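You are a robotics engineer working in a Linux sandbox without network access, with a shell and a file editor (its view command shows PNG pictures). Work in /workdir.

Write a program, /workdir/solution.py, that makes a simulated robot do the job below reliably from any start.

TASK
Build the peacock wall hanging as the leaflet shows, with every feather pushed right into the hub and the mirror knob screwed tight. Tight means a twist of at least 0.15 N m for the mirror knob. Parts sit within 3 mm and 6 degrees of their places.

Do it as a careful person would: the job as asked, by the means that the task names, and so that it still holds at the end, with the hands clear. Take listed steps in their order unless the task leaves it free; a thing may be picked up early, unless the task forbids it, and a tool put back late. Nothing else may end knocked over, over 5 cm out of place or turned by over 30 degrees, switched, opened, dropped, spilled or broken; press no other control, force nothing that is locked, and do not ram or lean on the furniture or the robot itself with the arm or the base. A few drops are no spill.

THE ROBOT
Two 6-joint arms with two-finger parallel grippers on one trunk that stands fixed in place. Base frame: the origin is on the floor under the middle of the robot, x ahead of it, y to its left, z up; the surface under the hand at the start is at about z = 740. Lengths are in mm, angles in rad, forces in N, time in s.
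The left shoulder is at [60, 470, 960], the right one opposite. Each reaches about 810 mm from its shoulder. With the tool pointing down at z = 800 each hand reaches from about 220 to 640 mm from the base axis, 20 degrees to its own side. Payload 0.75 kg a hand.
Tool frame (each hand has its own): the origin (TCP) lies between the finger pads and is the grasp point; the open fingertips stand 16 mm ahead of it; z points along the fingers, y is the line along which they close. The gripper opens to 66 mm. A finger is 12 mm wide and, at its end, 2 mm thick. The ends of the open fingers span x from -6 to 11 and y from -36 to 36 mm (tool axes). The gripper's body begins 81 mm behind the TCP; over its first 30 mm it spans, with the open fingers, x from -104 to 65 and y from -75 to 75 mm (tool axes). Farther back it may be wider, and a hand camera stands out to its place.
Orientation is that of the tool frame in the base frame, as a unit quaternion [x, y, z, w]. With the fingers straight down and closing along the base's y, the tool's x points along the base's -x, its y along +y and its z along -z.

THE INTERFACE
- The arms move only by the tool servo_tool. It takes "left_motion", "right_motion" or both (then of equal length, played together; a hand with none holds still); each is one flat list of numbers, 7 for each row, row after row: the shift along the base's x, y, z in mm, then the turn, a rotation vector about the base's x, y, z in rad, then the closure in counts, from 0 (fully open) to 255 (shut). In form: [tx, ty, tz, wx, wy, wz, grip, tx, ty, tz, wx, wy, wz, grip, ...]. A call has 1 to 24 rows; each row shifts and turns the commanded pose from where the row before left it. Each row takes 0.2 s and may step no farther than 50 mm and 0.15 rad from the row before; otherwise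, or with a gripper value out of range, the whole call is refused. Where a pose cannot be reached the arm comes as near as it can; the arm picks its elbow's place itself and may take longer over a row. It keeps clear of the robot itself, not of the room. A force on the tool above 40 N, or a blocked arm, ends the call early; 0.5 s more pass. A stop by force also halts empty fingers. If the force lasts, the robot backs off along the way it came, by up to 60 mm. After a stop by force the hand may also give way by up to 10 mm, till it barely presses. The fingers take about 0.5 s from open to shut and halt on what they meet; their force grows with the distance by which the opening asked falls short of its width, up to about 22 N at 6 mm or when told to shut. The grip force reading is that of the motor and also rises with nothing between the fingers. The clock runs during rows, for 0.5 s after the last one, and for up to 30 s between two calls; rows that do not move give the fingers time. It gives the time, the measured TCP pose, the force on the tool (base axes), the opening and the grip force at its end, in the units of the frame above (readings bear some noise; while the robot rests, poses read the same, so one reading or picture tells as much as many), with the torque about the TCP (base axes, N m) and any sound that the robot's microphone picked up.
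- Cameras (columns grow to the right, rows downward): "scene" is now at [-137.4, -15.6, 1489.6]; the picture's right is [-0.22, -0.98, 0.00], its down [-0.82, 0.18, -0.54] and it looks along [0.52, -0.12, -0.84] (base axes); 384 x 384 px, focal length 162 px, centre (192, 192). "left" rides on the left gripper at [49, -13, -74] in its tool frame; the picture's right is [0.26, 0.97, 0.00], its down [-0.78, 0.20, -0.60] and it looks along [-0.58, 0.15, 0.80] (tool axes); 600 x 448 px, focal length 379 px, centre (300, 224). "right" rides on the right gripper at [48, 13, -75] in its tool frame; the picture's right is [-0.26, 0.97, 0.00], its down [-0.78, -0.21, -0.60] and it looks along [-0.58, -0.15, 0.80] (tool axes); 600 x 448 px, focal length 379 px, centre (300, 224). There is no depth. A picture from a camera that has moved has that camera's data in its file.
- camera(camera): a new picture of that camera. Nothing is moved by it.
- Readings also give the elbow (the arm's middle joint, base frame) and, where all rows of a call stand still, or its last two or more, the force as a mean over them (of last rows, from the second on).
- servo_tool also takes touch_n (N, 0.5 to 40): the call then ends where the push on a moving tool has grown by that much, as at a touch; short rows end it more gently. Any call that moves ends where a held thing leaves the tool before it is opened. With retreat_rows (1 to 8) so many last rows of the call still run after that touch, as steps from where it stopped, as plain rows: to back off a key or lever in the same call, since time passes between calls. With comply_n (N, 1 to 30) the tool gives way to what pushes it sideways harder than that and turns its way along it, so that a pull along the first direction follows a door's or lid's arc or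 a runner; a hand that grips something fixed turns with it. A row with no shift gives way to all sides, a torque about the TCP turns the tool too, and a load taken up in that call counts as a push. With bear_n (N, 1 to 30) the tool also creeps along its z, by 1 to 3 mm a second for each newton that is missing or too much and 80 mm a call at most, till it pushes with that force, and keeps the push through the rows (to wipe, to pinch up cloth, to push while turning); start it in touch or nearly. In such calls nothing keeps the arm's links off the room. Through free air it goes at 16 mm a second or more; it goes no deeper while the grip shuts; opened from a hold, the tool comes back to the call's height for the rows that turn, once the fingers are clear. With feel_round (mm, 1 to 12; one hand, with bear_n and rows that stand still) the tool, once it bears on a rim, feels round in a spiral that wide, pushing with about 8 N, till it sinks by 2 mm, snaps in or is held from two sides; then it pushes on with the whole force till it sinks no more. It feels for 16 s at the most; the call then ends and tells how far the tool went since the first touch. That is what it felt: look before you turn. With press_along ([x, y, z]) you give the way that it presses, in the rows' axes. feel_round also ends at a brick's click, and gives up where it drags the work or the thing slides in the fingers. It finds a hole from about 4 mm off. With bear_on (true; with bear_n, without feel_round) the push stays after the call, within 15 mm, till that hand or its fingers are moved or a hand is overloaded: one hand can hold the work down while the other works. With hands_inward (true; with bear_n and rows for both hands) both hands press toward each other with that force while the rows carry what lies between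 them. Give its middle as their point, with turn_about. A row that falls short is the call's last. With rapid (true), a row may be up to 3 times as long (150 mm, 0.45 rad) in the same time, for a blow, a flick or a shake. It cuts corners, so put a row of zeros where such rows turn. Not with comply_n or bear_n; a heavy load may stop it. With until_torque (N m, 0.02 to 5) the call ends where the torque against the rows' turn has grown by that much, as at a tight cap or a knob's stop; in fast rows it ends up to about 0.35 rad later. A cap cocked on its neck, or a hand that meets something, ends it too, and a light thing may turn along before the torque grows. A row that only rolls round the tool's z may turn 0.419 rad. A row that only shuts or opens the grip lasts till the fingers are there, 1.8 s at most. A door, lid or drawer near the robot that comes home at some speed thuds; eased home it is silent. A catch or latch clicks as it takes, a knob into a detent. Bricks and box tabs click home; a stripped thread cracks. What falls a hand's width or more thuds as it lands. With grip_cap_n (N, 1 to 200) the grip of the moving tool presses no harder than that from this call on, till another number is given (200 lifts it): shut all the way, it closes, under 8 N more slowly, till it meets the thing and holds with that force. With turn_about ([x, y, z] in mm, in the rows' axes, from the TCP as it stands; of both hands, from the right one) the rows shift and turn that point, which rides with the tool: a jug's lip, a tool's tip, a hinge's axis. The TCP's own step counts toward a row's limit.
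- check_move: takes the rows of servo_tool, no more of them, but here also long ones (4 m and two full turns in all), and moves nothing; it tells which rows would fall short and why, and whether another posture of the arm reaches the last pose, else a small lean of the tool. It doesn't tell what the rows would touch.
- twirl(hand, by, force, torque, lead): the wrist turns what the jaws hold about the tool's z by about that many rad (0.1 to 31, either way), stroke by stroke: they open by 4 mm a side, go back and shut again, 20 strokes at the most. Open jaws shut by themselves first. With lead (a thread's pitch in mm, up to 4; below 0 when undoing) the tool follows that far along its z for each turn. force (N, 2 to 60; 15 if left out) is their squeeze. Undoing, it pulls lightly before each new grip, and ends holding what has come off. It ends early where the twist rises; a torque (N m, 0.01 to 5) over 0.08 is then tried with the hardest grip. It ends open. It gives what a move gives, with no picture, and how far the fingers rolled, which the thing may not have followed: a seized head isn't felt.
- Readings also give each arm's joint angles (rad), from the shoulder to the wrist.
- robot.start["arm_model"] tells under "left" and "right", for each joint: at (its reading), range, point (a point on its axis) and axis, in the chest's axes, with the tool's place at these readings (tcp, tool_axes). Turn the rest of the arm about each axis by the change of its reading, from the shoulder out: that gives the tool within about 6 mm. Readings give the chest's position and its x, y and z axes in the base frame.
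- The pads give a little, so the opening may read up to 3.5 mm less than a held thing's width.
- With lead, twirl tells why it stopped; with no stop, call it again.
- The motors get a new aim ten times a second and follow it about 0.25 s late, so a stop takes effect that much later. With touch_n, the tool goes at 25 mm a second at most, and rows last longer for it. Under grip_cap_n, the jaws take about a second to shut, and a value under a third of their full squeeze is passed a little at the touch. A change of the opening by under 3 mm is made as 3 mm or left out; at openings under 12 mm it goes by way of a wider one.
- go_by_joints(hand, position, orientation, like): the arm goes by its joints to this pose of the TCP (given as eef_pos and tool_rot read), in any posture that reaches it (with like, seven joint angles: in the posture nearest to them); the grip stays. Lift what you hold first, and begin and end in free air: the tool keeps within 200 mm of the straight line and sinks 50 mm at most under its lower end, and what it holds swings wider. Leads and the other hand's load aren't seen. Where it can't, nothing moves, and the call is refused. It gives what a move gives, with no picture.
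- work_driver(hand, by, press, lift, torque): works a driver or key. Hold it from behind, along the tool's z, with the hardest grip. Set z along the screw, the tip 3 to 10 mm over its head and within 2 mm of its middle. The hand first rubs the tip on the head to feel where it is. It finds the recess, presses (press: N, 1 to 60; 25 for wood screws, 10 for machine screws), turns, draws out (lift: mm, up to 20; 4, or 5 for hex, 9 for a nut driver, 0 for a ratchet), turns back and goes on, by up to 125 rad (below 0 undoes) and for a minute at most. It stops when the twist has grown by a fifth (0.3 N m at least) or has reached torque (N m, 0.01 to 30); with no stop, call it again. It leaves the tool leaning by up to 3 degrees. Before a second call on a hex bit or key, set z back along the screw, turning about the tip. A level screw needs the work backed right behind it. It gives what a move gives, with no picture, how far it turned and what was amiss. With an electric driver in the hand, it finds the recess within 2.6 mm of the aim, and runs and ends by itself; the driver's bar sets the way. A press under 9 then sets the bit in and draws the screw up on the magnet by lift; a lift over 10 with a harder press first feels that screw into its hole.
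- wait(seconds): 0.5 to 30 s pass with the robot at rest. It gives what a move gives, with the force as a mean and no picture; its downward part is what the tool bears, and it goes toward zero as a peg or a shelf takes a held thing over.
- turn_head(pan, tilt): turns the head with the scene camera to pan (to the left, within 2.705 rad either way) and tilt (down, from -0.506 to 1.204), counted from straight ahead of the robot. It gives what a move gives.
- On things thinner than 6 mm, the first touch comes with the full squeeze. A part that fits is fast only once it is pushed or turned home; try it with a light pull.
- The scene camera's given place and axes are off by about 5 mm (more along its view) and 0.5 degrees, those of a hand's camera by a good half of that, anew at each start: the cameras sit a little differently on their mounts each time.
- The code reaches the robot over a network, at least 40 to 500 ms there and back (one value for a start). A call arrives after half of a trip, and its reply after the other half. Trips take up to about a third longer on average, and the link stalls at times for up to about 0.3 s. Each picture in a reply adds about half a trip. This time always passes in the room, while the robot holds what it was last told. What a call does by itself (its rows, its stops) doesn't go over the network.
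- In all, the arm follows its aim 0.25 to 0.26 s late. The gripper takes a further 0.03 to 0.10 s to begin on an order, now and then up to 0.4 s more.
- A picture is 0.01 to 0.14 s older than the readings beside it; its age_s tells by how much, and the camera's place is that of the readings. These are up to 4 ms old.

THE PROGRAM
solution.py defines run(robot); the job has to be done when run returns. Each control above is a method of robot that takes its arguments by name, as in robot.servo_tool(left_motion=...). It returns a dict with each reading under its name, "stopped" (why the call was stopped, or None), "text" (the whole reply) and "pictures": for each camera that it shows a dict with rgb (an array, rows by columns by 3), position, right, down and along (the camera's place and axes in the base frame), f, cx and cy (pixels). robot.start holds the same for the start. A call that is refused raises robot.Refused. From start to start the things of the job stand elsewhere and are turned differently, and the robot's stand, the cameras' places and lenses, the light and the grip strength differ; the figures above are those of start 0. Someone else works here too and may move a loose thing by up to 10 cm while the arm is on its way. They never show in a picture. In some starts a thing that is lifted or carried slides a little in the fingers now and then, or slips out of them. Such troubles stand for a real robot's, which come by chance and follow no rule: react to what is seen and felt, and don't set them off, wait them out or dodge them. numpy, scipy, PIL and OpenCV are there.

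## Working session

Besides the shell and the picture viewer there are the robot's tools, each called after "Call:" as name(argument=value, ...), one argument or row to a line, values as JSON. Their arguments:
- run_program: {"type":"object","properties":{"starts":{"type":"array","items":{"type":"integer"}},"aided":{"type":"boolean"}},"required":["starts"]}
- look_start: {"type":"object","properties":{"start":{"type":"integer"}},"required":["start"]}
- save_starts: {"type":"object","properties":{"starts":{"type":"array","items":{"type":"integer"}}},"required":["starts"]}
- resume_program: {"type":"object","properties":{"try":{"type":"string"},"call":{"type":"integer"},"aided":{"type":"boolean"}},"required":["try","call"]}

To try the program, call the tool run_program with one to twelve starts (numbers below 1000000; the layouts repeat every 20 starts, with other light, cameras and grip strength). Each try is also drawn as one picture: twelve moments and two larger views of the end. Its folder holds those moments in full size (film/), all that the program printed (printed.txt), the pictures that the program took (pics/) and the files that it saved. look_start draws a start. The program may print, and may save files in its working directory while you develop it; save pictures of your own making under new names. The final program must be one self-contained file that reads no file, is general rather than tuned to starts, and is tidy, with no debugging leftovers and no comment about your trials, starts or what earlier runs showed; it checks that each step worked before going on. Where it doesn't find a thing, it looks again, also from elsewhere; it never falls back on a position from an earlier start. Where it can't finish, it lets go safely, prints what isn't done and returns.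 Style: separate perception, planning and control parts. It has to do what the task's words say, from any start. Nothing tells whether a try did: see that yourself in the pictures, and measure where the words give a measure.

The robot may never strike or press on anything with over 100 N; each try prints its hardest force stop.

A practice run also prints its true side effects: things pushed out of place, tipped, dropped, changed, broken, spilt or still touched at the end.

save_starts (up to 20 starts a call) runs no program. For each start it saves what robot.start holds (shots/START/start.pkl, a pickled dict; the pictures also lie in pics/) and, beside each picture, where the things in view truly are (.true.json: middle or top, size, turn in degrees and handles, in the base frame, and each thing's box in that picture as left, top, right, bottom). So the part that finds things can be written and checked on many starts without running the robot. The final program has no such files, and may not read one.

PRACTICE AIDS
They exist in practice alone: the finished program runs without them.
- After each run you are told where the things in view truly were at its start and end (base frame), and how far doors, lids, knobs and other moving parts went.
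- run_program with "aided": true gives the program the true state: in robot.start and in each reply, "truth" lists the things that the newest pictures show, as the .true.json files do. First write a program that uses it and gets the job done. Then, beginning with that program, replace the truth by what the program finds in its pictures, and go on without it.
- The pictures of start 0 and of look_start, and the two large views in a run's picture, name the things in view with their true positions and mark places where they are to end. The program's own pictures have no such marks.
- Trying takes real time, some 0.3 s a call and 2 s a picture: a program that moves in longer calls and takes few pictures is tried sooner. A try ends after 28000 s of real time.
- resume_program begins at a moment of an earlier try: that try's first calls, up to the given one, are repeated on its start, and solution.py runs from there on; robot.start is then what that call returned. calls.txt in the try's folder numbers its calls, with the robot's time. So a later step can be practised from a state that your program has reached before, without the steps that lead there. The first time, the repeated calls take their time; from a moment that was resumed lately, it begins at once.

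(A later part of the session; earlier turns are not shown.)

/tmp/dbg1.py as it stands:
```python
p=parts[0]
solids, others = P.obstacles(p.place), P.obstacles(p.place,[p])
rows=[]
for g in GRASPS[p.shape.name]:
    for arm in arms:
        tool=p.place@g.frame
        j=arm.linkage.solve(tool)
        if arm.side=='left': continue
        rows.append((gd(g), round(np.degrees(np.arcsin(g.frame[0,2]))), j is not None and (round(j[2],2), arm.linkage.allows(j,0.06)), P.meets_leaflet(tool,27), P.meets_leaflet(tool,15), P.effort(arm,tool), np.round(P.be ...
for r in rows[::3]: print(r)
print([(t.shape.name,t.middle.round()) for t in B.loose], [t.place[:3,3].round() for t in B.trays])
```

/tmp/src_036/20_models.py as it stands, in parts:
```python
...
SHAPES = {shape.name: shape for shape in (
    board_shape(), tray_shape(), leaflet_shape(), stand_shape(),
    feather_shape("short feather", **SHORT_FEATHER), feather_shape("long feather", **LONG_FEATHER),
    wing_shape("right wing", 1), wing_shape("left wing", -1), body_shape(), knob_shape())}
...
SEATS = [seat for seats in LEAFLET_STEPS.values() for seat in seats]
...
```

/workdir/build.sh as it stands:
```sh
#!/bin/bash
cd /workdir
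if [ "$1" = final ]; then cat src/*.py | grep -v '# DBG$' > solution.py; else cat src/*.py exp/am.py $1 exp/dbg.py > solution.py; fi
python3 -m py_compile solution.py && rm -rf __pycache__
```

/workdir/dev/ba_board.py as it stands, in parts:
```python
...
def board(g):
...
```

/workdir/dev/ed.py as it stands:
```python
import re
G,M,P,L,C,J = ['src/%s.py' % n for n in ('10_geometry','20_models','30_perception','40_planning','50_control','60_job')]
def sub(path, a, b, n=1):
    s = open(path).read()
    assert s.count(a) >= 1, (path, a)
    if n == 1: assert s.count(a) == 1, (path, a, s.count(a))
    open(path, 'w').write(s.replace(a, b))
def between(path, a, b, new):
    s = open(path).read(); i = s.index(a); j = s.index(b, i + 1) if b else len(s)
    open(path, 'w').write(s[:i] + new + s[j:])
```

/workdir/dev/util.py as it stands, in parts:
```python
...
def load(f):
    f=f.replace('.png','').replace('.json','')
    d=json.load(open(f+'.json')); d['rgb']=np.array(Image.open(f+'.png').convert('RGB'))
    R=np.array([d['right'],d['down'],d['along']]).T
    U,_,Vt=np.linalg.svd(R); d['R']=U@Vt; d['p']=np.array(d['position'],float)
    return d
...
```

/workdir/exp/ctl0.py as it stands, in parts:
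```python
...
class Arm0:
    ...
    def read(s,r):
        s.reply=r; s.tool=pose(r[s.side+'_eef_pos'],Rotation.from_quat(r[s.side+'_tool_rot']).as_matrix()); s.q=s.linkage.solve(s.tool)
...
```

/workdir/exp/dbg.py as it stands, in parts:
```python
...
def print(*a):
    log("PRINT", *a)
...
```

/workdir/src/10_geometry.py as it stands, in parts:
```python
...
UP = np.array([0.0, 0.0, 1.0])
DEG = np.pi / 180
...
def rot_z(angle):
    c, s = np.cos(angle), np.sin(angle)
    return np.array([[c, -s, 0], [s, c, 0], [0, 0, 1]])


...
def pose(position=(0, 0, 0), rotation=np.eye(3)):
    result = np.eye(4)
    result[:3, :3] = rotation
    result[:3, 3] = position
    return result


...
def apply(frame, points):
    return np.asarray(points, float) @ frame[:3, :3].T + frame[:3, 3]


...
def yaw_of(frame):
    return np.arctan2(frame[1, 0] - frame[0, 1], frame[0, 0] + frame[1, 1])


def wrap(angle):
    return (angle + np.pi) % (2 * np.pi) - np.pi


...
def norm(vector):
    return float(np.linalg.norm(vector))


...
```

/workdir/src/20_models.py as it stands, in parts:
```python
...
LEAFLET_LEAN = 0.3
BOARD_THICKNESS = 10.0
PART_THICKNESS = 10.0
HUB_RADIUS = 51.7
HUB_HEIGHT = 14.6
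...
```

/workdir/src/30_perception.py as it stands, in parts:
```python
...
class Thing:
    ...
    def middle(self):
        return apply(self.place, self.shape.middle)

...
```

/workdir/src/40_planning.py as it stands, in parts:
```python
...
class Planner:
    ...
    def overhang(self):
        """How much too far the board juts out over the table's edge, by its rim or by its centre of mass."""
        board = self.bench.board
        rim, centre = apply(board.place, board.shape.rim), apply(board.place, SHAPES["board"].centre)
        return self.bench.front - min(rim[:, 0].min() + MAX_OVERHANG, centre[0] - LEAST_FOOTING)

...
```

```bash
cd /workdir && cat > /tmp/e.py <<'E'
exec(open('dev/ed.py').read())
sub(L,'''apply(board.place, SHAPES["board"].centre)''','''apply(board.place, BOARD_CENTRE)''')
sub(M,'''BOARD_THICKNESS = 10.0
''','''BOARD_THICKNESS = 10.0
BOARD_CENTRE = np.array([0.0, 27.0, 0.0])
''')
E
python3 /tmp/e.py; (python3 dev/t_plan2.py "[15,35,55,75,95,115,11,31]" > /tmp/a.txt &  python3 dev/t_plan2.py "[18,38,58,78,98,118,138,51]" > /tmp/b.txt; wait); cat /tmp/a.txt /tmp/b.txt; (python3 dev/t_plan2.py "range(200,220)" > /tmp/a.txt &  python3 dev/t_plan2.py "range(220,240)" > /tmp/b.txt; wait); cat /tmp/a.txt /tmp/b.txt | grep -c . ; grep -h -B1 "STUCK\|LOOP" /tmp/a.txt /tmp/b.txt
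```

```text
15 Dl[-50,-20] Dl[-40,-20] r0 r0 Rr l0 Rr l0 | l0 l0 l1 l3 Rl r0 | r0 r0 | r0 | r0 | K F4+22 r0 | F1+3 r1 | oh-2 16s
35 Dl[-50,-20] Dl[-40,-20] r0 r0 Rr l0 Rr l1 | l0 l0 l1 l3 Rl r0 | r0 r0 | r0 | r0 | K F3+3 l0 | F5+22 r0 | oh-9 17s
55 Dl[-50,-20] Dl[-40,-20] r0 r0 r4 Rr l1 | l0 l1 l2 l4 Rl r0 | r0 r0 | r0 | r0 | K F5+3 r0 | F1+22 r1 | oh22 15s
75 Dl[-50,-20] Dl[-40,-20] r0 r0 r3 Rr l0 | l0 l0 l1 l3 Rl r0 | r0 r0 | r0 | r0 | K F0+22 r0 | F5+3 r0 | oh-7 16s
95 Dl[-50,-20] Dl[-40,-20] r0 r0 Rr l0 Rr l0 | l0 l0 l1 l3 Rl r0 | r0 r0 | r0 | r0 | K F8+8 l0 | F8+8 l0 | oh-7 18s
115 Dl[-50,-20] Dl[-40,-20] r0 r0 Rr l1 Rr l0 | l0 l0 l1 l7 Rl r0 | r0 r0 | r0 | r0 | K F0+8 r0 | F3+8 l0 | oh-12 23s
11 Dl[-47,7] Dl[-40,10] Dl[-60,0] r0 r0 r3 Rr l0 | l0 l0 l0 l1 l1 | r0 r0 | r0 | r0 | K F4+22 r0 | F5+3 l0 | oh-2 14s
31 Dl[-47,7] Dl[-50,0] Dl[-40,0] r0 r0 Rr l0 Rr l0 | l0 l0 l1 l1 l2 | r0 r0 | r0 | r0 | K F3+3 l1 | F0+22 r0 | oh-23 15s
18 Dr[-50,20] Dl[-30,10] r0 r1 Rr l0 Rr l0 | l0 l0 l3 Rl r0 Rl r0 | r0 r0 | r0 | r0 | K F8+8 l0 | F2+22 l1 | oh-33 18s
38 Dr[-50,20] Dl[-30,10] Dl[-40,0] r0 r0 Rr l0 Rr l1 | l0 l0 l0 l3 Rl r0 | r0 r0 | r0 | r0 | K F3+22 l1 | F3+3 l0 | oh18 11s
58 Dr[-50,20] Dl[-30,10] r0 r1 Rr l0 Rr l1 | l0 l0 l3 Rl r0 Rl r0 | r0 r0 | r1 | r0 | K F7+22 l0 | F3+8 l0 | oh-41 18s
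78 Dr[-50,20] Dl[-40,20] r0 r1 Rr l0 Rr l0 | l0 l0 l1 l3 Rl r0 | r0 r0 | r0 | r0 | K F3+8 l0 | F8+3 l0 | oh-18 14s
98 Dr[-50,20] Dl[-30,10] Dl[-40,0] r0 r0 r3 Rr l0 | l0 l0 l1 l3 Rl r0 | r0 r0 | r0 | r0 | K F1+8 r1 | F0+22 r0 | oh-8 11s
118 Dr[-50,20] Dl[-40,20] r0 r1 Rr l0 Rr l0 | l0 l0 l1 l3 Rl r0 | r0 r1 | r0 | r0 | K F5+22 r0 | F0+3 r0 | oh-12 15s
138 Dr[-50,20] Dl[-30,10] r0 r1 Rr l0 Rr l0 | l0 l0 l3 Rl r0 Rl r0 | r0 r0 | r0 | r0 | K F2+22 l1 | F5+8 r0 | oh-14 19s
51 Dl[-47,7] Dl[-40,10] Dl[-40,0] r0 r0 Rr l1 Rr l1 | l0 l0 l0 l1 l1 | r0 r0 | r0 | r0 | K F3+8 l0 | F3+3 l0 | oh-28 14s
40
```

```bash
cd /workdir && ./build.sh
```

```text
(no output)
```

Call:
run_program(
  starts=[95,98,91,55,58,80,81,82,83,84,94,97],
  aided=true,
)

```text
start 95: the program ran to its end; ended at 1383 s after 744 calls; force stops 0; side effects: none; picture: runs/043_start95/film.png
truly, at the start (base frame, mm): peacock board middle [456.0, 67.0, 766.0], turned -90.0 degrees; long feather middle [346.0, 400.0, 750.0], turned -91.0 degrees; short feather middle [381.0, -195.0, 750.0], turned 29.0 degrees; long feather middle [404.0, 399.0, 750.0], turned -91.0 degrees; short feather middle [397.0, -244.0, 750.0], turned 2.0 degrees; long feather middle [462.0, 397.0, 750.0], turned -91.0 degrees; short feather middle [399.0, -300.0, 750.0], turned 2.0 degrees; long feather middle [520.0, 396.0, 750.0], turned -91.0 degrees; short feather middle [400.0, -356.0, 750.0], turned 2.0 degrees; long feather middle [687.0, 409.0, 745.0], turned -85.0 degrees; peacock wing middle [478.0, -218.0, 750.0], turned 29.0 degrees; peacock wing middle [562.0, -178.0, 750.0], turned 70.0 degrees; peacock body middle [576.0, -335.0, 750.0], turned -88.0 degrees; peacock piece tray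 middle [498.0, -270.0, 746.0], turned -88.0 degrees; long feather tray middle [462.0, 397.0, 746.0], turned -91.0 degrees
truly, at the end (base frame, mm): peacock board middle [360.0, 36.0, 766.0], turned -93.0 degrees; long feather middle [384.0, 90.0, 755.0], turned 36.0 degrees; short feather middle [350.0, 93.0, 755.0], turned 57.0 degrees; long feather middle [377.0, -19.0, 755.0], turned -44.0 degrees; short feather middle [376.0, 58.0, 755.0], turned 18.0 degrees; long feather middle [400.0, 35.0, 755.0], turned -3.0 degrees; short feather middle [374.0, 14.0, 755.0], turned -23.0 degrees; long feather middle [336.0, 122.0, 755.0], turned 75.0 degrees; short feather middle [345.0, -17.0, 755.0], turned -61.0 degrees; long feather middle [326.0, -45.0, 755.0], turned -83.0 degrees; peacock wing middle [300.0, 71.0, 770.0], turned -93.0 degrees; peacock wing middle [296.0, 9.0, 770.0], turned -93.0 degrees; peacock body middle [330.0, 37.0, 780.0], turned -93.0 degrees; mirror knob middle [303.0, 40.0, 792.0], turned -68.0 degrees; long feather tray middle [462.0, 397.0, 746.0], turned -91.0 degrees; peacock piece tray middle [498.0, -270.0, 746.0], turned -88.0 degrees
 330/104 the left wing is not where it was
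 744/170 The peacock is built, and its knob is tight.
{'alias 0 1': 1, 'refit long feather': 1} moves 19 [744, 170] real 2526 cpu 80

start 98: the program ran to its end; ended at 1557 s after 744 calls; force stops 0; side effects: none; picture: runs/043_start98/film.png
truly, at the start (base frame, mm): peacock board middle [472.0, -3.0, 766.0], turned -94.0 degrees; long feather middle [371.0, 335.0, 750.0], turned -87.0 degrees; short feather middle [396.0, -218.0, 750.0], turned -1.0 degrees; long feather middle [429.0, 338.0, 750.0], turned -87.0 degrees; short feather middle [395.0, -274.0, 750.0], turned -1.0 degrees; long feather middle [487.0, 340.0, 750.0], turned -87.0 degrees; short feather middle [394.0, -330.0, 750.0], turned -1.0 degrees; long feather middle [545.0, 343.0, 750.0], turned -87.0 degrees; short feather middle [393.0, -386.0, 750.0], turned -1.0 degrees; long feather middle [698.0, 411.0, 745.0], turned -101.0 degrees; peacock wing middle [503.0, -218.0, 750.0], turned -14.0 degrees; peacock wing middle [594.0, -258.0, 750.0], turned -91.0 degrees; peacock body middle [570.0, -372.0, 750.0], turned -91.0 degrees; peacock piece tray middle [494.0, -303.0, 746.0], turned -91.0 degrees; long feather tray middle [487.0, 340.0, 746.0], turned -87.0 degrees
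truly, at the end (base frame, mm): peacock board middle [358.0, 43.0, 766.0], turned -90.0 degrees; long feather middle [378.0, 97.0, 755.0], turned 40.0 degrees; short feather middle [373.0, 21.0, 755.0], turned -21.0 degrees; long feather middle [378.0, -11.0, 755.0], turned -40.0 degrees; short feather middle [373.0, 65.0, 755.0], turned 20.0 degrees; long feather middle [326.0, 127.0, 755.0], turned 82.0 degrees; short feather middle [344.0, 99.0, 755.0], turned 62.0 degrees; long feather middle [398.0, 43.0, 755.0], turned 0.0 degrees; short feather middle [344.0, -13.0, 755.0], turned -62.0 degrees; long feather middle [327.0, -41.0, 755.0], turned -81.0 degrees; peacock wing middle [295.0, 74.0, 770.0], turned -88.0 degrees; peacock wing middle [296.0, 12.0, 770.0], turned -91.0 degrees; peacock body middle [327.0, 42.0, 779.0], turned -90.0 degrees; mirror knob middle [301.0, 43.0, 791.0], turned -166.0 degrees; long feather tray middle [487.0, 340.0, 746.0], turned -87.0 degrees; peacock piece tray middle [494.0, -303.0, 746.0], turned -91.0 degrees
 106/034 the short feather is not where it was
 744/182 The peacock is built, and its knob is tight.
{'alias 0 1': 1, 'alias 19 24': 1, 'refit long feather': 2} moves 22 [744, 182] real 2485 cpu 88

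start 91: the program ran to its end; ended at 1194 s after 686 calls; force stops 0; side effects: none; picture: runs/043_start91/film.png
truly, at the start (base frame, mm): peacock board middle [472.0, 29.0, 766.0], turned -95.0 degrees; long feather middle [339.0, 379.0, 750.0], turned -100.0 degrees; short feather middle [331.0, -205.0, 750.0], turned -176.0 degrees; long feather middle [397.0, 369.0, 750.0], turned -100.0 degrees; short feather middle [350.0, -272.0, 750.0], turned 0.0 degrees; long feather middle [454.0, 359.0, 750.0], turned -100.0 degrees; short feather middle [350.0, -328.0, 750.0], turned 0.0 degrees; long feather middle [511.0, 348.0, 750.0], turned -100.0 degrees; short feather middle [350.0, -384.0, 750.0], turned 0.0 degrees; long feather middle [568.0, 338.0, 750.0], turned -100.0 degrees; peacock wing middle [448.0, -222.0, 750.0], turned -1.0 degrees; peacock wing middle [533.0, -281.0, 750.0], turned -32.0 degrees; peacock body middle [527.0, -367.0, 750.0], turned -90.0 degrees; mirror knob middle [424.0, -366.0, 752.0], turned -90.0 degrees; peacock piece tray middle [450.0, -300.0, 746.0], turned -90.0 degrees; long feather tray middle [454.0, 358.0, 746.0], turned -100.0 degrees
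truly, at the end (base frame, mm): peacock board middle [331.0, 57.0, 766.0], turned -95.0 degrees; long feather middle [308.0, 143.0, 755.0], turned 75.0 degrees; short feather middle [348.0, 77.0, 755.0], turned 14.0 degrees; long feather middle [372.0, 54.0, 755.0], turned -5.0 degrees; short feather middle [323.0, 113.0, 755.0], turned 54.0 degrees; long feather middle [346.0, 0.0, 755.0], turned -47.0 degrees; short feather middle [344.0, 35.0, 755.0], turned -25.0 degrees; long feather middle [356.0, 111.0, 755.0], turned 36.0 degrees; short feather middle [314.0, 3.0, 755.0], turned -65.0 degrees; long feather middle [295.0, -23.0, 755.0], turned -84.0 degrees; peacock wing middle [272.0, 94.0, 770.0], turned -95.0 degrees; peacock wing middle [267.0, 32.0, 770.0], turned -94.0 degrees; peacock body middle [301.0, 59.0, 780.0], turned -95.0 degrees; mirror knob middle [274.0, 62.0, 792.0], turned -168.0 degrees; long feather tray middle [454.0, 359.0, 746.0], turned -100.0 degrees; peacock piece tray middle [450.0, -300.0, 746.0], turned -90.0 degrees
 686/167 The peacock is built, and its knob is tight.
{'refit short feather': 1, 'approach': 1, 'refit long feather': 1} moves 21 [686, 167] real 2167 cpu 78

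start 55: the program ran to its end; ended at 1301 s after 740 calls; force stops 0; side effects: none; picture: runs/043_start55/film.png
truly, at the start (base frame, mm): peacock board middle [456.0, 67.0, 766.0], turned -90.0 degrees; long feather middle [346.0, 400.0, 750.0], turned -91.0 degrees; short feather middle [381.0, -195.0, 750.0], turned 29.0 degrees; long feather middle [404.0, 399.0, 750.0], turned -91.0 degrees; short feather middle [397.0, -244.0, 750.0], turned 2.0 degrees; long feather middle [462.0, 397.0, 750.0], turned -91.0 degrees; short feather middle [399.0, -300.0, 750.0], turned 2.0 degrees; long feather middle [520.0, 396.0, 750.0], turned -91.0 degrees; short feather middle [400.0, -356.0, 750.0], turned 2.0 degrees; long feather middle [687.0, 409.0, 745.0], turned -85.0 degrees; peacock wing middle [478.0, -218.0, 750.0], turned 29.0 degrees; peacock wing middle [562.0, -178.0, 750.0], turned 70.0 degrees; peacock body middle [576.0, -335.0, 750.0], turned -88.0 degrees; peacock piece tray middle [498.0, -270.0, 746.0], turned -88.0 degrees; long feather tray middle [462.0, 397.0, 746.0], turned -91.0 degrees
truly, at the end (base frame, mm): peacock board middle [344.0, 26.0, 766.0], turned -95.0 degrees; long feather middle [385.0, 23.0, 755.0], turned -5.0 degrees; short feather middle [336.0, 82.0, 755.0], turned 55.0 degrees; long feather middle [369.0, 80.0, 755.0], turned 36.0 degrees; short feather middle [361.0, 47.0, 755.0], turned 15.0 degrees; long feather middle [359.0, -30.0, 755.0], turned -45.0 degrees; short feather middle [327.0, -27.0, 755.0], turned -63.0 degrees; long feather middle [321.0, 112.0, 755.0], turned 75.0 degrees; short feather middle [357.0, 3.0, 755.0], turned -27.0 degrees; long feather middle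 [309.0, -54.0, 755.0], turned -82.0 degrees; peacock wing middle [286.0, 63.0, 770.0], turned -95.0 degrees; peacock wing middle [280.0, 1.0, 770.0], turned -95.0 degrees; peacock body middle [314.0, 28.0, 780.0], turned -95.0 degrees; mirror knob middle [288.0, 31.0, 792.0], turned -91.0 degrees; long feather tray middle [462.0, 397.0, 746.0], turned -91.0 degrees; peacock piece tray middle [498.0, -270.0, 746.0], turned -88.0 degrees
 390/124 the board does not show
 740/181 The peacock is built, and its knob is tight.
{'press long feather': 2, 'alias 0 1': 1, 'approach': 3, 'press right wing': 1, 'refit short feather': 2, 'refit long feather': 1} moves 23 [740, 181] real 2492 cpu 84

start 58: the program ran to its end; ended at 1399 s after 783 calls; force stops 0; side effects: none; picture: runs/043_start58/film.png
truly, at the start (base frame, mm): peacock board middle [472.0, -3.0, 766.0], turned -94.0 degrees; long feather middle [371.0, 335.0, 750.0], turned -87.0 degrees; short feather middle [396.0, -218.0, 750.0], turned -1.0 degrees; long feather middle [429.0, 338.0, 750.0], turned -87.0 degrees; short feather middle [395.0, -274.0, 750.0], turned -1.0 degrees; long feather middle [487.0, 340.0, 750.0], turned -87.0 degrees; short feather middle [394.0, -330.0, 750.0], turned -1.0 degrees; long feather middle [545.0, 343.0, 750.0], turned -87.0 degrees; short feather middle [393.0, -386.0, 750.0], turned -1.0 degrees; long feather middle [698.0, 412.0, 745.0], turned -101.0 degrees; peacock wing middle [503.0, -218.0, 750.0], turned -14.0 degrees; peacock wing middle [594.0, -258.0, 750.0], turned -91.0 degrees; peacock body middle [570.0, -372.0, 750.0], turned -91.0 degrees; mirror knob middle [467.0, -369.0, 752.0], turned -91.0 degrees; long feather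 tray middle [487.0, 340.0, 746.0], turned -87.0 degrees; peacock piece tray middle [494.0, -303.0, 746.0], turned -91.0 degrees
truly, at the end (base frame, mm): peacock board middle [354.0, 35.0, 766.0], turned -94.0 degrees; long feather middle [378.0, 88.0, 755.0], turned 36.0 degrees; short feather middle [371.0, 57.0, 755.0], turned 18.0 degrees; long feather middle [372.0, -21.0, 755.0], turned -44.0 degrees; short feather middle [345.0, 91.0, 755.0], turned 56.0 degrees; long feather middle [330.0, 121.0, 755.0], turned 76.0 degrees; short feather middle [368.0, 13.0, 755.0], turned -22.0 degrees; long feather middle [394.0, 33.0, 755.0], turned -3.0 degrees; short feather middle [338.0, -19.0, 755.0], turned -63.0 degrees; long feather middle [320.0, -46.0, 755.0], turned -82.0 degrees; peacock wing middle [295.0, 71.0, 770.0], turned -94.0 degrees; peacock wing middle [291.0, 8.0, 770.0], turned -93.0 degrees; peacock body middle [324.0, 36.0, 780.0], turned -94.0 degrees; mirror knob middle [297.0, 39.0, 792.0], turned -95.0 degrees; long feather tray middle [487.0, 340.0, 746.0], turned -87.0 degrees; peacock piece tray middle [494.0, -303.0, 746.0], turned -91.0 degrees
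 129/042 the short feather is not where it was
 324/103 the fingers missed the long feather
 338/108 the fingers missed the long feather
 783/196 The peacock is built, and its knob is tight.
{'alias 0 1': 1, 'approach': 2, 'refit long feather': 1, 'refit short feather': 1} moves 25 [783, 196] real 2323 cpu 102

start 80: the program ran to its end; ended at 1294 s after 749 calls; force stops 0; side effects: none; picture: runs/043_start80/film.png
truly, at the start (base frame, mm): peacock board middle [408.0, -76.0, 766.0], turned 9.0 degrees; long feather middle [252.0, 247.0, 750.0], turned -91.0 degrees; short feather middle [286.0, -267.0, 750.0], turned 167.0 degrees; long feather middle [310.0, 247.0, 750.0], turned -91.0 degrees; short feather middle [300.0, -322.0, 750.0], turned 0.0 degrees; long feather middle [368.0, 246.0, 750.0], turned -91.0 degrees; short feather middle [300.0, -378.0, 750.0], turned 0.0 degrees; long feather middle [426.0, 245.0, 750.0], turned -91.0 degrees; short feather middle [300.0, -434.0, 750.0], turned 0.0 degrees; long feather middle [645.0, 282.0, 745.0], turned -51.0 degrees; peacock wing middle [411.0, -301.0, 750.0], turned -90.0 degrees; peacock wing middle [499.0, -303.0, 750.0], turned -90.0 degrees; peacock body middle [477.0, -417.0, 750.0], turned -90.0 degrees; peacock piece tray middle [400.0, -350.0, 746.0], turned -90.0 degrees; long feather tray middle [368.0, 246.0, 746.0], turned -91.0 degrees; peacock leaflet middle [691.0, 2.0, 873.0], turned -90.0 degrees
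truly, at the end (base frame, mm): peacock board middle [362.0, -59.0, 766.0], turned 4.0 degrees; long feather middle [359.0, -18.0, 755.0], turned 95.0 degrees; short feather middle [383.0, -40.0, 755.0], turned 76.0 degrees; long feather middle [449.0, -82.0, 755.0], turned 15.0 degrees; long feather middle [307.0, -42.0, 755.0], turned 134.0 degrees; short feather middle [308.0, -75.0, 755.0], turned 153.0 degrees; long feather middle [416.0, -34.0, 755.0], turned 54.0 degrees; long feather middle [281.0, -95.0, 755.0], turned 174.0 degrees; peacock wing middle [336.0, -123.0, 770.0], turned 4.0 degrees; peacock body middle [366.0, -89.0, 780.0], turned 4.0 degrees; peacock piece tray middle [400.0, -350.0, 746.0], turned -90.0 degrees; long feather tray middle [368.0, 246.0, 746.0], turned -91.0 degrees
 287/093 the fingers did not get round the long feather
 400/128 the left wing is not where it was
 480/159 the knob is not where it was
 749/187 The peacock is built, and its knob is tight.
{'refit short feather': 1, 'approach': 1, 'enter knob': 1} moves 22 [749, 187] real 2237 cpu 79

start 81: the program ran to its end; ended at 1495 s after 726 calls; force stops 0; side effects: none; picture: runs/043_start81/film.png
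truly, at the start (base frame, mm): peacock board middle [417.0, -65.0, 766.0], turned -177.0 degrees; long feather middle [285.0, 268.0, 750.0], turned -72.0 degrees; short feather middle [288.0, -306.0, 750.0], turned 12.0 degrees; long feather middle [340.0, 286.0, 750.0], turned -72.0 degrees; short feather middle [305.0, -359.0, 750.0], turned 47.0 degrees; long feather middle [396.0, 304.0, 750.0], turned -72.0 degrees; short feather middle [311.0, -415.0, 750.0], turned 12.0 degrees; long feather middle [451.0, 323.0, 750.0], turned -72.0 degrees; short feather middle [323.0, -470.0, 750.0], turned 12.0 degrees; long feather middle [512.0, 367.0, 750.0], turned -66.0 degrees; peacock wing middle [394.0, -359.0, 750.0], turned 31.0 degrees; peacock wing middle [490.0, -320.0, 750.0], turned 155.0 degrees; peacock body middle [492.0, -417.0, 750.0], turned -78.0 degrees; peacock piece tray middle [403.0, -367.0, 746.0], turned -78.0 degrees; long feather tray middle [396.0, 304.0, 746.0], turned -72.0 degrees; peacock leaflet middle [742.0, -72.0, 873.0], turned -78.0 degrees
truly, at the end (base frame, mm): peacock board middle [373.0, -68.0, 766.0], turned -175.0 degrees; long feather middle [377.0, -108.0, 755.0], turned -85.0 degrees; short feather middle [316.0, -59.0, 755.0], turned -147.0 degrees; long feather middle [287.0, -45.0, 755.0], turned -165.0 degrees; long feather middle [320.0, -92.0, 755.0], turned -126.0 degrees; long feather middle [430.0, -83.0, 755.0], turned -45.0 degrees; long feather middle [454.0, -29.0, 755.0], turned -3.0 degrees; peacock wing middle [399.0, -3.0, 770.0], turned -175.0 degrees; peacock wing middle [337.0, -9.0, 770.0], turned -175.0 degrees; peacock body middle [369.0, -37.0, 780.0], turned -175.0 degrees; mirror knob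 middle [368.0, -11.0, 792.0], turned -83.0 degrees; peacock piece tray middle [403.0, -367.0, 746.0], turned -78.0 degrees; long feather tray middle [396.0, 304.0, 746.0], turned -72.0 degrees
 726/177 The peacock is built, and its knob is tight.
{'alias 0 2': 1, 'refit body': 1, 'refit short feather': 1} moves 20 [726, 177] real 2484 cpu 77

start 82: the program ran to its end; ended at 1241 s after 710 calls; force stops 0; side effects: none; picture: runs/043_start82/film.png
truly, at the start (base frame, mm): peacock board middle [412.0, 76.0, 766.0], turned -15.0 degrees; long feather middle [276.0, 454.0, 750.0], turned -103.0 degrees; short feather middle [310.0, -177.0, 750.0], turned -56.0 degrees; long feather middle [333.0, 441.0, 750.0], turned -103.0 degrees; short feather middle [286.0, -234.0, 750.0], turned -7.0 degrees; long feather middle [389.0, 428.0, 750.0], turned -103.0 degrees; short feather middle [279.0, -290.0, 750.0], turned -7.0 degrees; long feather middle [446.0, 415.0, 750.0], turned -103.0 degrees; short feather middle [272.0, -345.0, 750.0], turned -7.0 degrees; long feather middle [502.0, 402.0, 750.0], turned -103.0 degrees; peacock wing middle [400.0, -205.0, 750.0], turned 151.0 degrees; peacock wing middle [488.0, -203.0, 750.0], turned 139.0 degrees; peacock body middle [450.0, -350.0, 750.0], turned -97.0 degrees; mirror knob middle [348.0, -336.0, 752.0], turned -97.0 degrees; long feather tray middle [389.0, 428.0, 746.0], turned -103.0 degrees; peacock piece tray middle [382.0, -274.0, 746.0], turned -97.0 degrees
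truly, at the end (base frame, mm): peacock board middle [387.0, 18.0, 766.0], turned -19.0 degrees; long feather middle [455.0, -37.0, 755.0], turned -9.0 degrees; short feather middle [371.0, 40.0, 755.0], turned 91.0 degrees; long feather middle [400.0, 56.0, 755.0], turned 71.0 degrees; short feather middle [413.0, 26.0, 755.0], turned 52.0 degrees; long feather middle [298.0, 18.0, 755.0], turned 150.0 degrees; short feather middle [435.0, -12.0, 755.0], turned 10.0 degrees; long feather middle [342.0, 56.0, 755.0], turned 110.0 degrees; short feather middle [330.0, 24.0, 755.0], turned 131.0 degrees; long feather middle [445.0, 20.0, 755.0], turned 32.0 degrees; peacock wing middle [337.0, -30.0, 770.0], turned -19.0 degrees; peacock wing middle [396.0, -50.0, 770.0], turned -19.0 degrees; peacock body middle [378.0, -10.0, 780.0], turned -19.0 degrees; mirror knob middle [368.0, -35.0, 792.0], turned -133.0 degrees; long feather tray middle [389.0, 428.0, 746.0], turned -103.0 degrees; peacock piece tray middle [382.0, -274.0, 746.0], turned -97.0 degrees
 303/098 the long feather is not where it was
 710/180 The peacock is built, and its knob is tight.
{'approach': 3, 'alias 0 3': 1, 'refit short feather': 1, 'refit long feather': 1} moves 24 [710, 180] real 2118 cpu 93

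start 83: the program ran to its end; ended at 1606 s after 837 calls; force stops 0; side effects: none; picture: runs/043_start83/film.png
truly, at the start (base frame, mm): peacock board middle [481.0, 7.0, 766.0], turned 5.0 degrees; long feather middle [369.0, 314.0, 750.0], turned -82.0 degrees; short feather middle [400.0, -266.0, 750.0], turned 0.0 degrees; long feather middle [427.0, 322.0, 750.0], turned -82.0 degrees; short feather middle [400.0, -322.0, 750.0], turned 0.0 degrees; long feather middle [484.0, 330.0, 750.0], turned -82.0 degrees; short feather middle [400.0, -378.0, 750.0], turned 0.0 degrees; long feather middle [542.0, 338.0, 750.0], turned -82.0 degrees; short feather middle [400.0, -434.0, 750.0], turned 0.0 degrees; long feather middle [599.0, 346.0, 750.0], turned -82.0 degrees; peacock wing middle [487.0, -268.0, 750.0], turned -176.0 degrees; peacock wing middle [599.0, -303.0, 750.0], turned -90.0 degrees; peacock body middle [577.0, -417.0, 750.0], turned -90.0 degrees; mirror knob middle [474.0, -416.0, 752.0], turned -90.0 degrees; peacock piece tray middle [500.0, -350.0, 746.0], turned -90.0 degrees; long feather tray middle [484.0, 330.0, 746.0], turned -82.0 degrees
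truly, at the end (base frame, mm): peacock board middle [385.0, 59.0, 766.0], turned -2.0 degrees; long feather middle [387.0, 99.0, 755.0], turned 87.0 degrees; short feather middle [439.0, 44.0, 755.0], turned 28.0 degrees; long feather middle [300.0, 33.0, 755.0], turned 167.0 degrees; short feather middle [364.0, 75.0, 755.0], turned 108.0 degrees; long feather middle [332.0, 82.0, 755.0], turned 126.0 degrees; short feather middle [329.0, 48.0, 755.0], turned 147.0 degrees; long feather middle [440.0, 77.0, 755.0], turned 48.0 degrees; short feather middle [407.0, 74.0, 755.0], turned 68.0 degrees; long feather middle [467.0, 26.0, 755.0], turned 9.0 degrees; peacock wing middle [351.0, -2.0, 770.0], turned -2.0 degrees; peacock wing middle [414.0, -4.0, 770.0], turned -2.0 degrees; peacock body middle [385.0, 28.0, 780.0], turned -3.0 degrees; mirror knob middle [383.0, 2.0, 792.0], turned -121.0 degrees; long feather tray middle [484.0, 330.0, 746.0], turned -82.0 degrees; peacock piece tray middle [500.0, -350.0, 746.0], turned -90.0 degrees
 217/072 the long feather is not where it was
 837/205 The peacock is built, and its knob is tight.
{'alias 0 1': 1, 'refit short feather': 4, 'refit long feather': 4} moves 26 [837, 205] real 2650 cpu 108

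start 84: the program ran to its end; ended at 1303 s after 757 calls; force stops 0; side effects: none; picture: runs/043_start84/film.png
truly, at the start (base frame, mm): peacock board middle [428.0, -32.0, 766.0], turned -25.0 degrees; long feather middle [332.0, 273.0, 750.0], turned -81.0 degrees; short feather middle [331.0, -268.0, 750.0], turned -84.0 degrees; long feather middle [389.0, 282.0, 750.0], turned -81.0 degrees; short feather middle [322.0, -327.0, 750.0], turned -5.0 degrees; long feather middle [446.0, 291.0, 750.0], turned -81.0 degrees; short feather middle [317.0, -382.0, 750.0], turned -5.0 degrees; long feather middle [504.0, 301.0, 750.0], turned -81.0 degrees; short feather middle [312.0, -438.0, 750.0], turned -5.0 degrees; long feather middle [561.0, 310.0, 750.0], turned -81.0 degrees; peacock wing middle [423.0, -291.0, 750.0], turned 63.0 degrees; peacock wing middle [519.0, -308.0, 750.0], turned -30.0 degrees; peacock body middle [490.0, -437.0, 750.0], turned -95.0 degrees; mirror knob middle [388.0, -427.0, 752.0], turned -95.0 degrees; peacock piece tray middle [419.0, -363.0, 746.0], turned -95.0 degrees; long feather tray middle [446.0, 291.0, 746.0], turned -81.0 degrees
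truly, at the end (base frame, mm): peacock board middle [383.0, -17.0, 766.0], turned -27.0 degrees; long feather middle [400.0, 20.0, 755.0], turned 65.0 degrees; short feather middle [370.0, 7.0, 755.0], turned 85.0 degrees; long feather middle [444.0, -82.0, 755.0], turned -18.0 degrees; short feather middle [427.0, -53.0, 755.0], turned 4.0 degrees; long feather middle [344.0, 26.0, 755.0], turned 102.0 degrees; short feather middle [328.0, -3.0, 755.0], turned 123.0 degrees; long feather middle [441.0, -23.0, 755.0], turned 23.0 degrees; short feather middle [409.0, -13.0, 755.0], turned 44.0 degrees; long feather middle [294.0, -6.0, 755.0], turned 143.0 degrees; peacock wing middle [328.0, -58.0, 770.0], turned -27.0 degrees; peacock wing middle [383.0, -86.0, 770.0], turned -27.0 degrees; peacock body middle [371.0, -44.0, 780.0], turned -27.0 degrees; mirror knob middle [358.0, -67.0, 792.0], turned -101.0 degrees; peacock piece tray middle [419.0, -363.0, 746.0], turned -95.0 degrees; long feather tray middle [446.0, 291.0, 746.0], turned -81.0 degrees
 757/177 The peacock is built, and its knob is tight.
{'enter short feather': 3, 'alias 35 39': 1, 'alias 0 1': 1, 'refit long feather': 1} moves 20 [757, 177] real 2275 cpu 89

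start 94: the program ran to its end; ended at 1521 s after 719 calls; force stops 0; side effects: none; picture: runs/043_start94/film.png
truly, at the start (base frame, mm): peacock board middle [374.0, -42.0, 766.0], turned 27.0 degrees; long feather middle [281.0, 349.0, 750.0], turned -96.0 degrees; short feather middle [273.0, -267.0, 750.0], turned -1.0 degrees; long feather middle [339.0, 343.0, 750.0], turned -96.0 degrees; short feather middle [272.0, -323.0, 750.0], turned -1.0 degrees; long feather middle [397.0, 337.0, 750.0], turned -96.0 degrees; short feather middle [271.0, -379.0, 750.0], turned -1.0 degrees; long feather middle [455.0, 331.0, 750.0], turned -96.0 degrees; short feather middle [270.0, -435.0, 750.0], turned -1.0 degrees; long feather middle [512.0, 325.0, 750.0], turned -96.0 degrees; peacock wing middle [370.0, -265.0, 750.0], turned -62.0 degrees; peacock wing middle [471.0, -308.0, 750.0], turned -91.0 degrees; peacock body middle [447.0, -421.0, 750.0], turned -91.0 degrees; mirror knob middle [345.0, -418.0, 752.0], turned -91.0 degrees; peacock piece tray middle [372.0, -353.0, 746.0], turned -91.0 degrees; long feather tray middle [397.0, 337.0, 746.0], turned -96.0 degrees
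truly, at the end (base frame, mm): peacock board middle [345.0, 12.0, 766.0], turned 16.0 degrees; long feather middle [392.0, 47.0, 755.0], turned 66.0 degrees; short feather middle [295.0, -15.0, 755.0], turned 166.0 degrees; long feather middle [273.0, -40.0, 755.0], turned -174.0 degrees; short feather middle [361.0, 34.0, 755.0], turned 87.0 degrees; long feather middle [433.0, 7.0, 755.0], turned 27.0 degrees; short feather middle [401.0, 16.0, 755.0], turned 47.0 degrees; long feather middle [334.0, 51.0, 755.0], turned 106.0 degrees; short feather middle [319.0, 21.0, 755.0], turned 127.0 degrees; long feather middle [286.0, 18.0, 755.0], turned 146.0 degrees; peacock wing middle [332.0, -56.0, 770.0], turned 16.0 degrees; peacock wing middle [392.0, -39.0, 770.0], turned 16.0 degrees; peacock body middle [354.0, -17.0, 780.0], turned 16.0 degrees; mirror knob middle [360.0, -42.0, 792.0], turned -103.0 degrees; peacock piece tray middle [372.0, -353.0, 746.0], turned -91.0 degrees; long feather tray middle [397.0, 337.0, 746.0], turned -96.0 degrees
 282/088 the long feather is not where it was
 719/171 The peacock is built, and its knob is tight.
{'enter short feather': 3} moves 19 [719, 171] real 2593 cpu 72

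start 97: the program ran to its end; ended at 1237 s after 721 calls; force stops 0; side effects: none; picture: runs/043_start97/film.png
truly, at the start (base frame, mm): peacock board middle [416.0, 78.0, 766.0], turned -88.0 degrees; long feather middle [337.0, 431.0, 750.0], turned -104.0 degrees; short feather middle [363.0, -169.0, 750.0], turned 0.0 degrees; long feather middle [393.0, 417.0, 750.0], turned -104.0 degrees; short feather middle [363.0, -225.0, 750.0], turned 0.0 degrees; long feather middle [449.0, 404.0, 750.0], turned -104.0 degrees; short feather middle [364.0, -281.0, 750.0], turned 0.0 degrees; long feather middle [506.0, 390.0, 750.0], turned -104.0 degrees; short feather middle [364.0, -337.0, 750.0], turned 0.0 degrees; long feather middle [579.0, 427.0, 750.0], turned -80.0 degrees; peacock wing middle [454.0, -200.0, 750.0], turned -176.0 degrees; peacock wing middle [539.0, -220.0, 750.0], turned 45.0 degrees; peacock body middle [541.0, -319.0, 750.0], turned -90.0 degrees; mirror knob middle [438.0, -319.0, 752.0], turned -90.0 degrees; peacock piece tray middle [464.0, -253.0, 746.0], turned -90.0 degrees; long feather tray middle [449.0, 404.0, 746.0], turned -104.0 degrees
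truly, at the end (base frame, mm): peacock board middle [325.0, 60.0, 766.0], turned -88.0 degrees; long feather middle [365.0, 62.0, 755.0], turned 3.0 degrees; short feather middle [311.0, 115.0, 755.0], turned 62.0 degrees; long feather middle [293.0, 142.0, 755.0], turned 81.0 degrees; short feather middle [342.0, 39.0, 755.0], turned -16.0 degrees; long feather middle [344.0, 115.0, 755.0], turned 42.0 degrees; short feather middle [340.0, 82.0, 755.0], turned 22.0 degrees; long feather middle [348.0, 6.0, 755.0], turned -37.0 degrees; short feather middle [315.0, 5.0, 755.0], turned -55.0 degrees; long feather middle [299.0, -25.0, 755.0], turned -77.0 degrees; peacock wing middle [262.0, 89.0, 770.0], turned -88.0 degrees; peacock wing middle [265.0, 26.0, 770.0], turned -88.0 degrees; peacock body middle [295.0, 58.0, 780.0], turned -88.0 degrees; mirror knob middle [269.0, 57.0, 792.0], turned -87.0 degrees; long feather tray middle [450.0, 404.0, 746.0], turned -104.0 degrees; peacock piece tray middle [464.0, -253.0, 746.0], turned -90.0 degrees
 721/169 The peacock is built, and its knob is tight.
{'alias 224 269': 1, 'approach': 3, 'enter long feather': 2} moves 21 [721, 169] real 2223 cpu 70
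```

```bash
cd /workdir && ls runs/043_start98 | grep -v state_ && ls dev && cat dev/kt.py && python3 dev/kt.py $(ls runs | grep ^043) | sed 's/ [0-9]*(309,0\.1[0-9],z[3-7].0)//g' | cut -c1-220
```

```text
calls.txt
film
film.png
found.pkl
log.txt
pics
printed.txt
solution.py
truth.pkl
an_a.pkl
an_a.py
an_a2.py
an_a3.py
an_b.py
an_d.py
an_e.py
ba_board.py
ba_fing.py
ba_parts.py
base.py
board_ba.pkl
cols.py
e1.py
e2.py
e3.py
e4.py
ed.py
edge0.py
edge_t.py
keep.pkl
kin.py
kn.sh
kt.py
lay.py
lg.sh
lib.py
mont.py
mv.sh
parts.pkl
pic.py
rp.py
samples.py
t1.py
t2.py
t_det.py
t_det2.py
t_fing.py
t_found.py
t_front.py
t_kin.py
t_plan.py
t_plan2.py
t_scene.py
t_scene2.py
t_tray.py
t_tumble.py
util.py
import pickle,sys,re
for run in sys.argv[1:]:
    T,S=pickle.load(open(f'runs/{run}/truth.pkl','rb'))
    L=open(f'runs/{run}/log.txt').read().split('\n')
    pics=[int(l.split('/')[1][:3]) for l in L if re.search(r'\d   knob ',l)]
    if not pics: continue
    out=[];last=None
    for n in range(pics[0],pics[-1]+3):
        t=T.get(n,[]); k=[x for x in t if 'knob' in x['name']]; b=[x for x in t if 'board' in x['name']]
        if not k or not b: continue
        y=k[0]['yaw']-b[0]['yaw']
        r=[(float(l.split()[2]),float(l.split()[4])) for l in L if ' roll ' in l and int(l.split('/')[1][:3])==n-1]
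        if last is not None: out.append('%.0f(%.0f,%.2f,z%.1f)'%((last-y+20)%360-20,r[-1][0]*57.3 if r else 0,max([x[1] for x in r] or [0]),k[0]['centre'][2]-790))
        last=y
    print(run,' '.join(out))
043_start55 314(309,0.17,z2.0) 306(309,0.45,z2.0) 0(0,0.00,z2.0)
043_start58 314(309,0.15,z2.0) 310(309,0.43,z2.0)
043_start80 312(309,0.17,z2.0) 296(309,0.32,z2.0) 4(26,0.53,z2.0) 0(0,0.00,z2.0)
043_start81 314(309,0.16,z2.0) 302(301,0.44,z2.0) 0(0,0.00,z2.0)
043_start82 320(309,0.19,z2.0) 303(309,0.44,z2.0) 0(0,0.00,z2.0)
043_start83 314(309,0.12,z2.0) 313(309,0.25,z2.0) 7(26,0.29,z2.0) 2(17,0.37,z2.0) 1(26,0.36,z2.0) 0(0,0.00,z2.0)
043_start84 312(309,0.16,z2.0) 300(309,0.31,z2.0) 2(43,0.34,z2.0) 0(43,0.36,z2.0) 0(0,0.00,z2.0)
043_start91 315(309,0.20,z2.0) 68(69,0.50,z2.0)
043_start94 311(309,0.14,z2.0) 296(309,0.33,z2.0) 1(34,0.39,z2.0) 0(0,0.00,z2.0)
043_start95 311(309,0.16,z2.0) 314(309,0.17,z2.0) 13(34,0.32,z2.0) 2(26,0.28,z2.0) 0(26,0.34,z2.0) 0(26,0.28,z2.0) 1(26,0.41,z2.0) 0(0,0.00,z2.0)
043_start97 313(309,0.15,z2.0) 305(309,0.34,z2.0) 0(43,0.31,z2.0) 0(52,0.33,z2.0) 0(0,0.00,z2.0)
043_start98 316(309,0.15,z2.0) 68(69,0.46,z1.0) 0(0,0.00,z1.0)
```

```bash
cd /workdir && tail -3 runs/043_start98/printed.txt | cut -c1-200; tail -2 runs/043_start98/calls.txt; ls runs/043_start98/film | head -20; cat > dev/ver.py <<'E'
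"""errors of the parts against their seats, from true middles and yaws"""
exec(open('dev/lib.py').read())
import re
def errors(things):
    b=[t for t in things if t[0]=='peacock board'][0]
    R=rot_z(b[2]*DEG); B=pose(np.array(b[1])*(1,1,0)-R@np.r_[SHAPES['board'].middle[:2],0]+750*UP,R)
    out={}
    for name,c,yaw in things:
        key={'peacock wing':'wing','peacock body':'body','mirror knob':'knob'}.get(name,name)
        cand=[]
        for i,s in enumerate(SEATS):
            if key in s.shape.name:
                want=B@s.place; m=apply(want,s.shape.centre)
                cand.append((norm(m-c),i,0 if s.shape.round else wrap(yaw*DEG-yaw_of(want))/DEG))
        if cand: e,i,a=min(cand); out[i]=(e,a)
    return out
def show(tag,things):
    e=errors(things); print(tag,'seen %d'%len(e),'missing',[i for i in range(13) if i not in e],'max %.1f mm'%max(v[0] for v in e.values()),'%.0f deg'%max(abs(v[1]) for v in e.values()))
if __name__=='__main__':
    if sys.argv[1]=='text':
        for line in open(sys.argv[2]):
            if line.strip():
                tag,rest=line.split(':',1); th=[]
                for item in rest.split(';'):
                    k,*v=item.split(); v=list(map(float,v))
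                    th.append(({'B':'peacock board','L':'long feather','S':'short feather','W':'peacock wing','Y':'peacock body','K':'mirror knob'}[k],np.array(v[:3]),v[3]))
                show(tag,th)
    else:
        for run in sys.argv[1:]:
            T,S=pickle.load(open(f'runs/{run}/truth.pkl','rb'))
            n=max(sorted(T)[-3:],key=lambda n:(len(T[n]),n))
            tl=max([t.get('tilt') or 0 for k in T for t in T[k] if t['name']=='peacock board'])
            show(run+' tilt %d'%tl,[(t['name'],np.array(t['centre']),t['yaw']) for t in T[n]])
E
python3 dev/ver.py $(ls runs | grep ^043)
```

```text
 106/034 the short feather is not where it was
 744/182 The peacock is built, and its knob is tight.
{'alias 0 1': 1, 'alias 19 24': 1, 'refit long feather': 2} moves 22 [744, 182] real 2485 cpu 88
743 1553.2 s camera
744 1557.1 s servo_tool
00_0s.png
01_49s.png
02_98s.png
03_146s.png
04_229s.png
05_354s.png
06_547s.png
07_715s.png
08_886s.png
09_1038s.png
10_1279s.png
11_1557s.png
043_start55 tilt 5 seen 13 missing [] max 2.5 mm 3 deg
043_start58 tilt 0 seen 13 missing [] max 2.0 mm 2 deg
043_start80 tilt 0 seen 13 missing [] max 2.4 mm 2 deg
043_start81 tilt 0 seen 13 missing [] max 1.6 mm 2 deg
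043_start82 tilt 0 seen 13 missing [] max 1.6 mm 1 deg
043_start83 tilt 0 seen 13 missing [] max 1.3 mm 2 deg
043_start84 tilt 0 seen 13 missing [] max 1.8 mm 2 deg
043_start91 tilt 0 seen 13 missing [] max 1.6 mm 2 deg
043_start94 tilt 0 seen 13 missing [] max 2.0 mm 1 deg
043_start95 tilt 0 seen 13 missing [] max 2.0 mm 2 deg
043_start97 tilt 0 seen 13 missing [] max 1.5 mm 3 deg
043_start98 tilt 0 seen 13 missing [] max 1.8 mm 2 deg
```

```bash
cd /workdir && for r in 043_start83 043_start80 043_start55; do echo == $r; grep "MOVE\|RETRY\|PRINT" runs/$r/log.txt | cut -c1-130 | tail -22; done
```

```text
== 043_start83
 327/105 RETRY alias 0 1
 339/109 RETRY refit short feather
 339/109 RETRY refit short feather
 339/109 RETRY refit short feather
 339/109 RETRY refit long feather
 339/109 RETRY refit long feather
 341/110 RETRY refit short feather
 341/110 RETRY refit long feather
 341/110 RETRY refit long feather
 341/110 MOVE left short feather [407.8 48.7 752.3 | 0.0 0.0 25.8] w24 lean(0 -0) cost 2.2 seat 0 
 357/115 MOVE left short feather [367.2 67.2 752.3 | 0.0 0.0 109.8] w24 lean(0 -0) cost 0.2 seat 2 
 373/120 MOVE left short feather [392.5 65.7 750.7 | 0.0 0.0 69.7] w24 lean(-10 -0) cost 0.7 seat 1 
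 389/125 MOVE left short feather [349.6 48.9 750.3 | 0.0 0.0 151.4] w24 lean(-10 -0) cost 1.0 seat 3 
 405/130 MOVE left long feather [400.9 54.4 750.9 | 0.0 0.0 48.3] w30 lean(0 -0) cost 0.0 seat 5 
 421/135 MOVE left long feather [346.5 38.2 751.6 | 0.0 0.0 171.2] w30 lean(0 -0) cost 0.0 seat 8 
 437/140 MOVE left long feather [356.2 56.9 750.8 | 0.0 0.0 129.4] w30 lean(0 -0) cost 0.0 seat 7 
 453/145 MOVE left long feather [379.8 66.3 751.3 | 0.0 0.0 88.7] w30 lean(0 -0) cost 0.0 seat 6 
 473/152 MOVE right left wing [456.4 -286.4 745.3 | -0.0 -0.0 -176.0] w40 lean(-0 0) cost 0.0 seat 10 
 498/160 MOVE right right wing [615.9 -270.0 744.6 | 0.0 0.0 -89.4] w40 lean(0 0) cost 0.2 seat 9 
 528/170 MOVE right body [562.8 -414.9 744.9 | 0.0 0.0 -89.6] w40 lean(-0 -0) cost 0.0 seat 11 
 561/182 MOVE right knob [472.0 -414.7 744.5 | 0.0 0.0 1.3] w27 lean(0 -0) cost 0.0 seat 12 
 837/205 PRINT The peacock is built, and its knob is tight.
== 043_start80
 159/053 MOVE right short feather [322.5 -275.2 745.4 | 0.0 0.0 166.4] w24 lean(10 -0) cost 1.2 seat 1 
 188/063 MOVE left long feather [259.6 298.9 745.2 | -0.0 -0.0 -90.6] w30 lean(0 -0) cost 0.0 seat 6 
 213/071 MOVE left long feather [376.8 297.2 745.1 | -0.0 -0.0 -90.7] w30 lean(0 -0) cost 0.0 seat 7 
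 237/079 MOVE left long feather [432.9 295.8 744.4 | -0.0 -0.0 -90.5] w30 lean(-10 -0) cost 1.3 seat 5 
 262/087 MOVE left long feather [621.9 321.4 740.1 | 0.0 0.0 -51.3] w7 lean(20 -0) cost 8.5 [323.4 86.5 740.0 | -0.0 -0.0 -150.0] 
 280/091 MOVE right long feather [324.0 86.3 740.0 | -0.0 -0.0 -150.1] w30 lean(10 -0) cost 1.1 seat 8 
 287/093 PRINT Setback: the fingers did not get round the long feather
 297/096 MOVE right long feather [323.4 88.1 740.0 | -0.0 -0.0 -149.5] w30 lean(10 -0) cost 1.1 seat 8 
 322/104 MOVE left long feather [315.9 297.0 745.3 | -0.0 -0.0 -90.6] w30 lean(0 -0) cost 5.3 [261.6 33.5 740.0 | 0.0 0.0 30.0] 
 341/108 MOVE right long feather [262.4 33.6 740.0 | 0.0 0.0 29.9] w30 lean(10 -0) cost 1.3 seat 4 
 372/118 MOVE right right wing [523.0 -271.7 745.1 | 0.0 0.0 -89.6] w40 lean(0 0) cost 0.0 seat 9 
 395/126 MOVE right left wing [432.3 -333.9 745.1 | -0.0 -0.0 -90.4] w40 lean(0 -0) cost 0.0 seat 10 
 400/128 PRINT Setback: the left wing is not where it was
 415/134 MOVE right left wing [525.2 -350.0 745.0 | 0.0 0.0 -84.5] w40 lean(0 -0) cost 0.0 seat 10 
 443/144 MOVE right body [468.5 -416.7 745.7 | 0.0 0.0 -89.9] w16 lean(-0 -0) cost 1.0 seat 11 
 476/157 MOVE right knob [377.2 -419.0 744.2 | 0.0 0.0 8.1] w27 lean(-0 -10) cost 2.0 seat 12 
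 480/159 PRINT Setback: the knob is not where it was
 488/162 MOVE right knob [379.2 -418.0 745.0 | 0.0 0.0 121.3] w27 lean(0 -0) cost 0.0 seat 12 
 490/163 RETRY approach
 490/163 MOVE right knob [379.1 -417.5 745.0 | 0.0 0.0 8.3] w27 lean(0 -0) cost 0.0 seat 12 
 509/170 RETRY enter knob
 749/187 PRINT The peacock is built, and its knob is tight.
== 043_start55
 277/088 RETRY alias 0 1
 287/091 MOVE left long feather [677.0 466.8 739.5 | 0.0 0.0 -84.0] w30 lean(18 9) cost 7.9 [471.4 53.0 740.0 | -0.0 -0.0 -90.0] 
 290/092 RETRY approach
 290/092 MOVE left long feather [682.6 465.9 740.7 | 0.0 0.0 -88.4] w7 lean(0 12) cost 7.9 [471.4 53.0 740.0 | -0.0 -0.0 -90.0] 
 308/096 MOVE right long feather [472.1 53.4 740.0 | 0.0 0.0 -89.7] w30 lean(-10 -0) cost 0.4 seat 4 
 337/106 MOVE right left wing [497.3 -183.4 746.0 | 0.0 0.0 29.5] w40 lean(0 -0) cost 0.0 seat 10 
 361/114 MOVE right right wing [537.0 -196.1 744.8 | 0.0 0.0 70.5] w44 lean(10 -3) cost 2.0 seat 9 
 387/122 RETRY press right wing
 390/124 PRINT Setback: the board does not show
 399/127 MOVE right body [562.3 -333.7 745.5 | 0.0 0.0 -88.3] w40 lean(0 -0) cost 0.0 seat 11 
 431/139 MOVE right knob [468.9 -333.7 744.1 | 0.0 0.0 -89.4] w27 lean(0 -0) cost 0.0 seat 12 
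 434/140 RETRY approach
 441/143 MOVE right knob [472.3 -333.9 745.0 | 0.0 0.0 123.4] w27 lean(0 -0) cost 0.0 seat 12 
 443/144 RETRY approach
 443/144 MOVE right knob [474.0 -334.3 744.8 | 0.0 0.0 -89.2] w27 lean(0 -0) cost 0.0 seat 12 
 466/152 RETRY refit short feather
 466/152 RETRY refit short feather
 468/153 RETRY refit long feather
 468/153 MOVE left short feather [320.4 30.6 751.6 | 0.0 0.0 21.6] w24 lean(-10 -0) cost 1.0 seat 2 
 485/158 MOVE left short feather [306.0 49.5 750.6 | 0.0 0.0 63.6] w24 lean(-10 -0) cost 2.0 seat 3 
 501/163 MOVE right long feather [318.8 2.2 750.5 | 0.0 0.0 -46.4] w30 lean(0 -0) cost 0.0 seat 5 
 740/181 PRINT The peacock is built, and its knob is tight.
```

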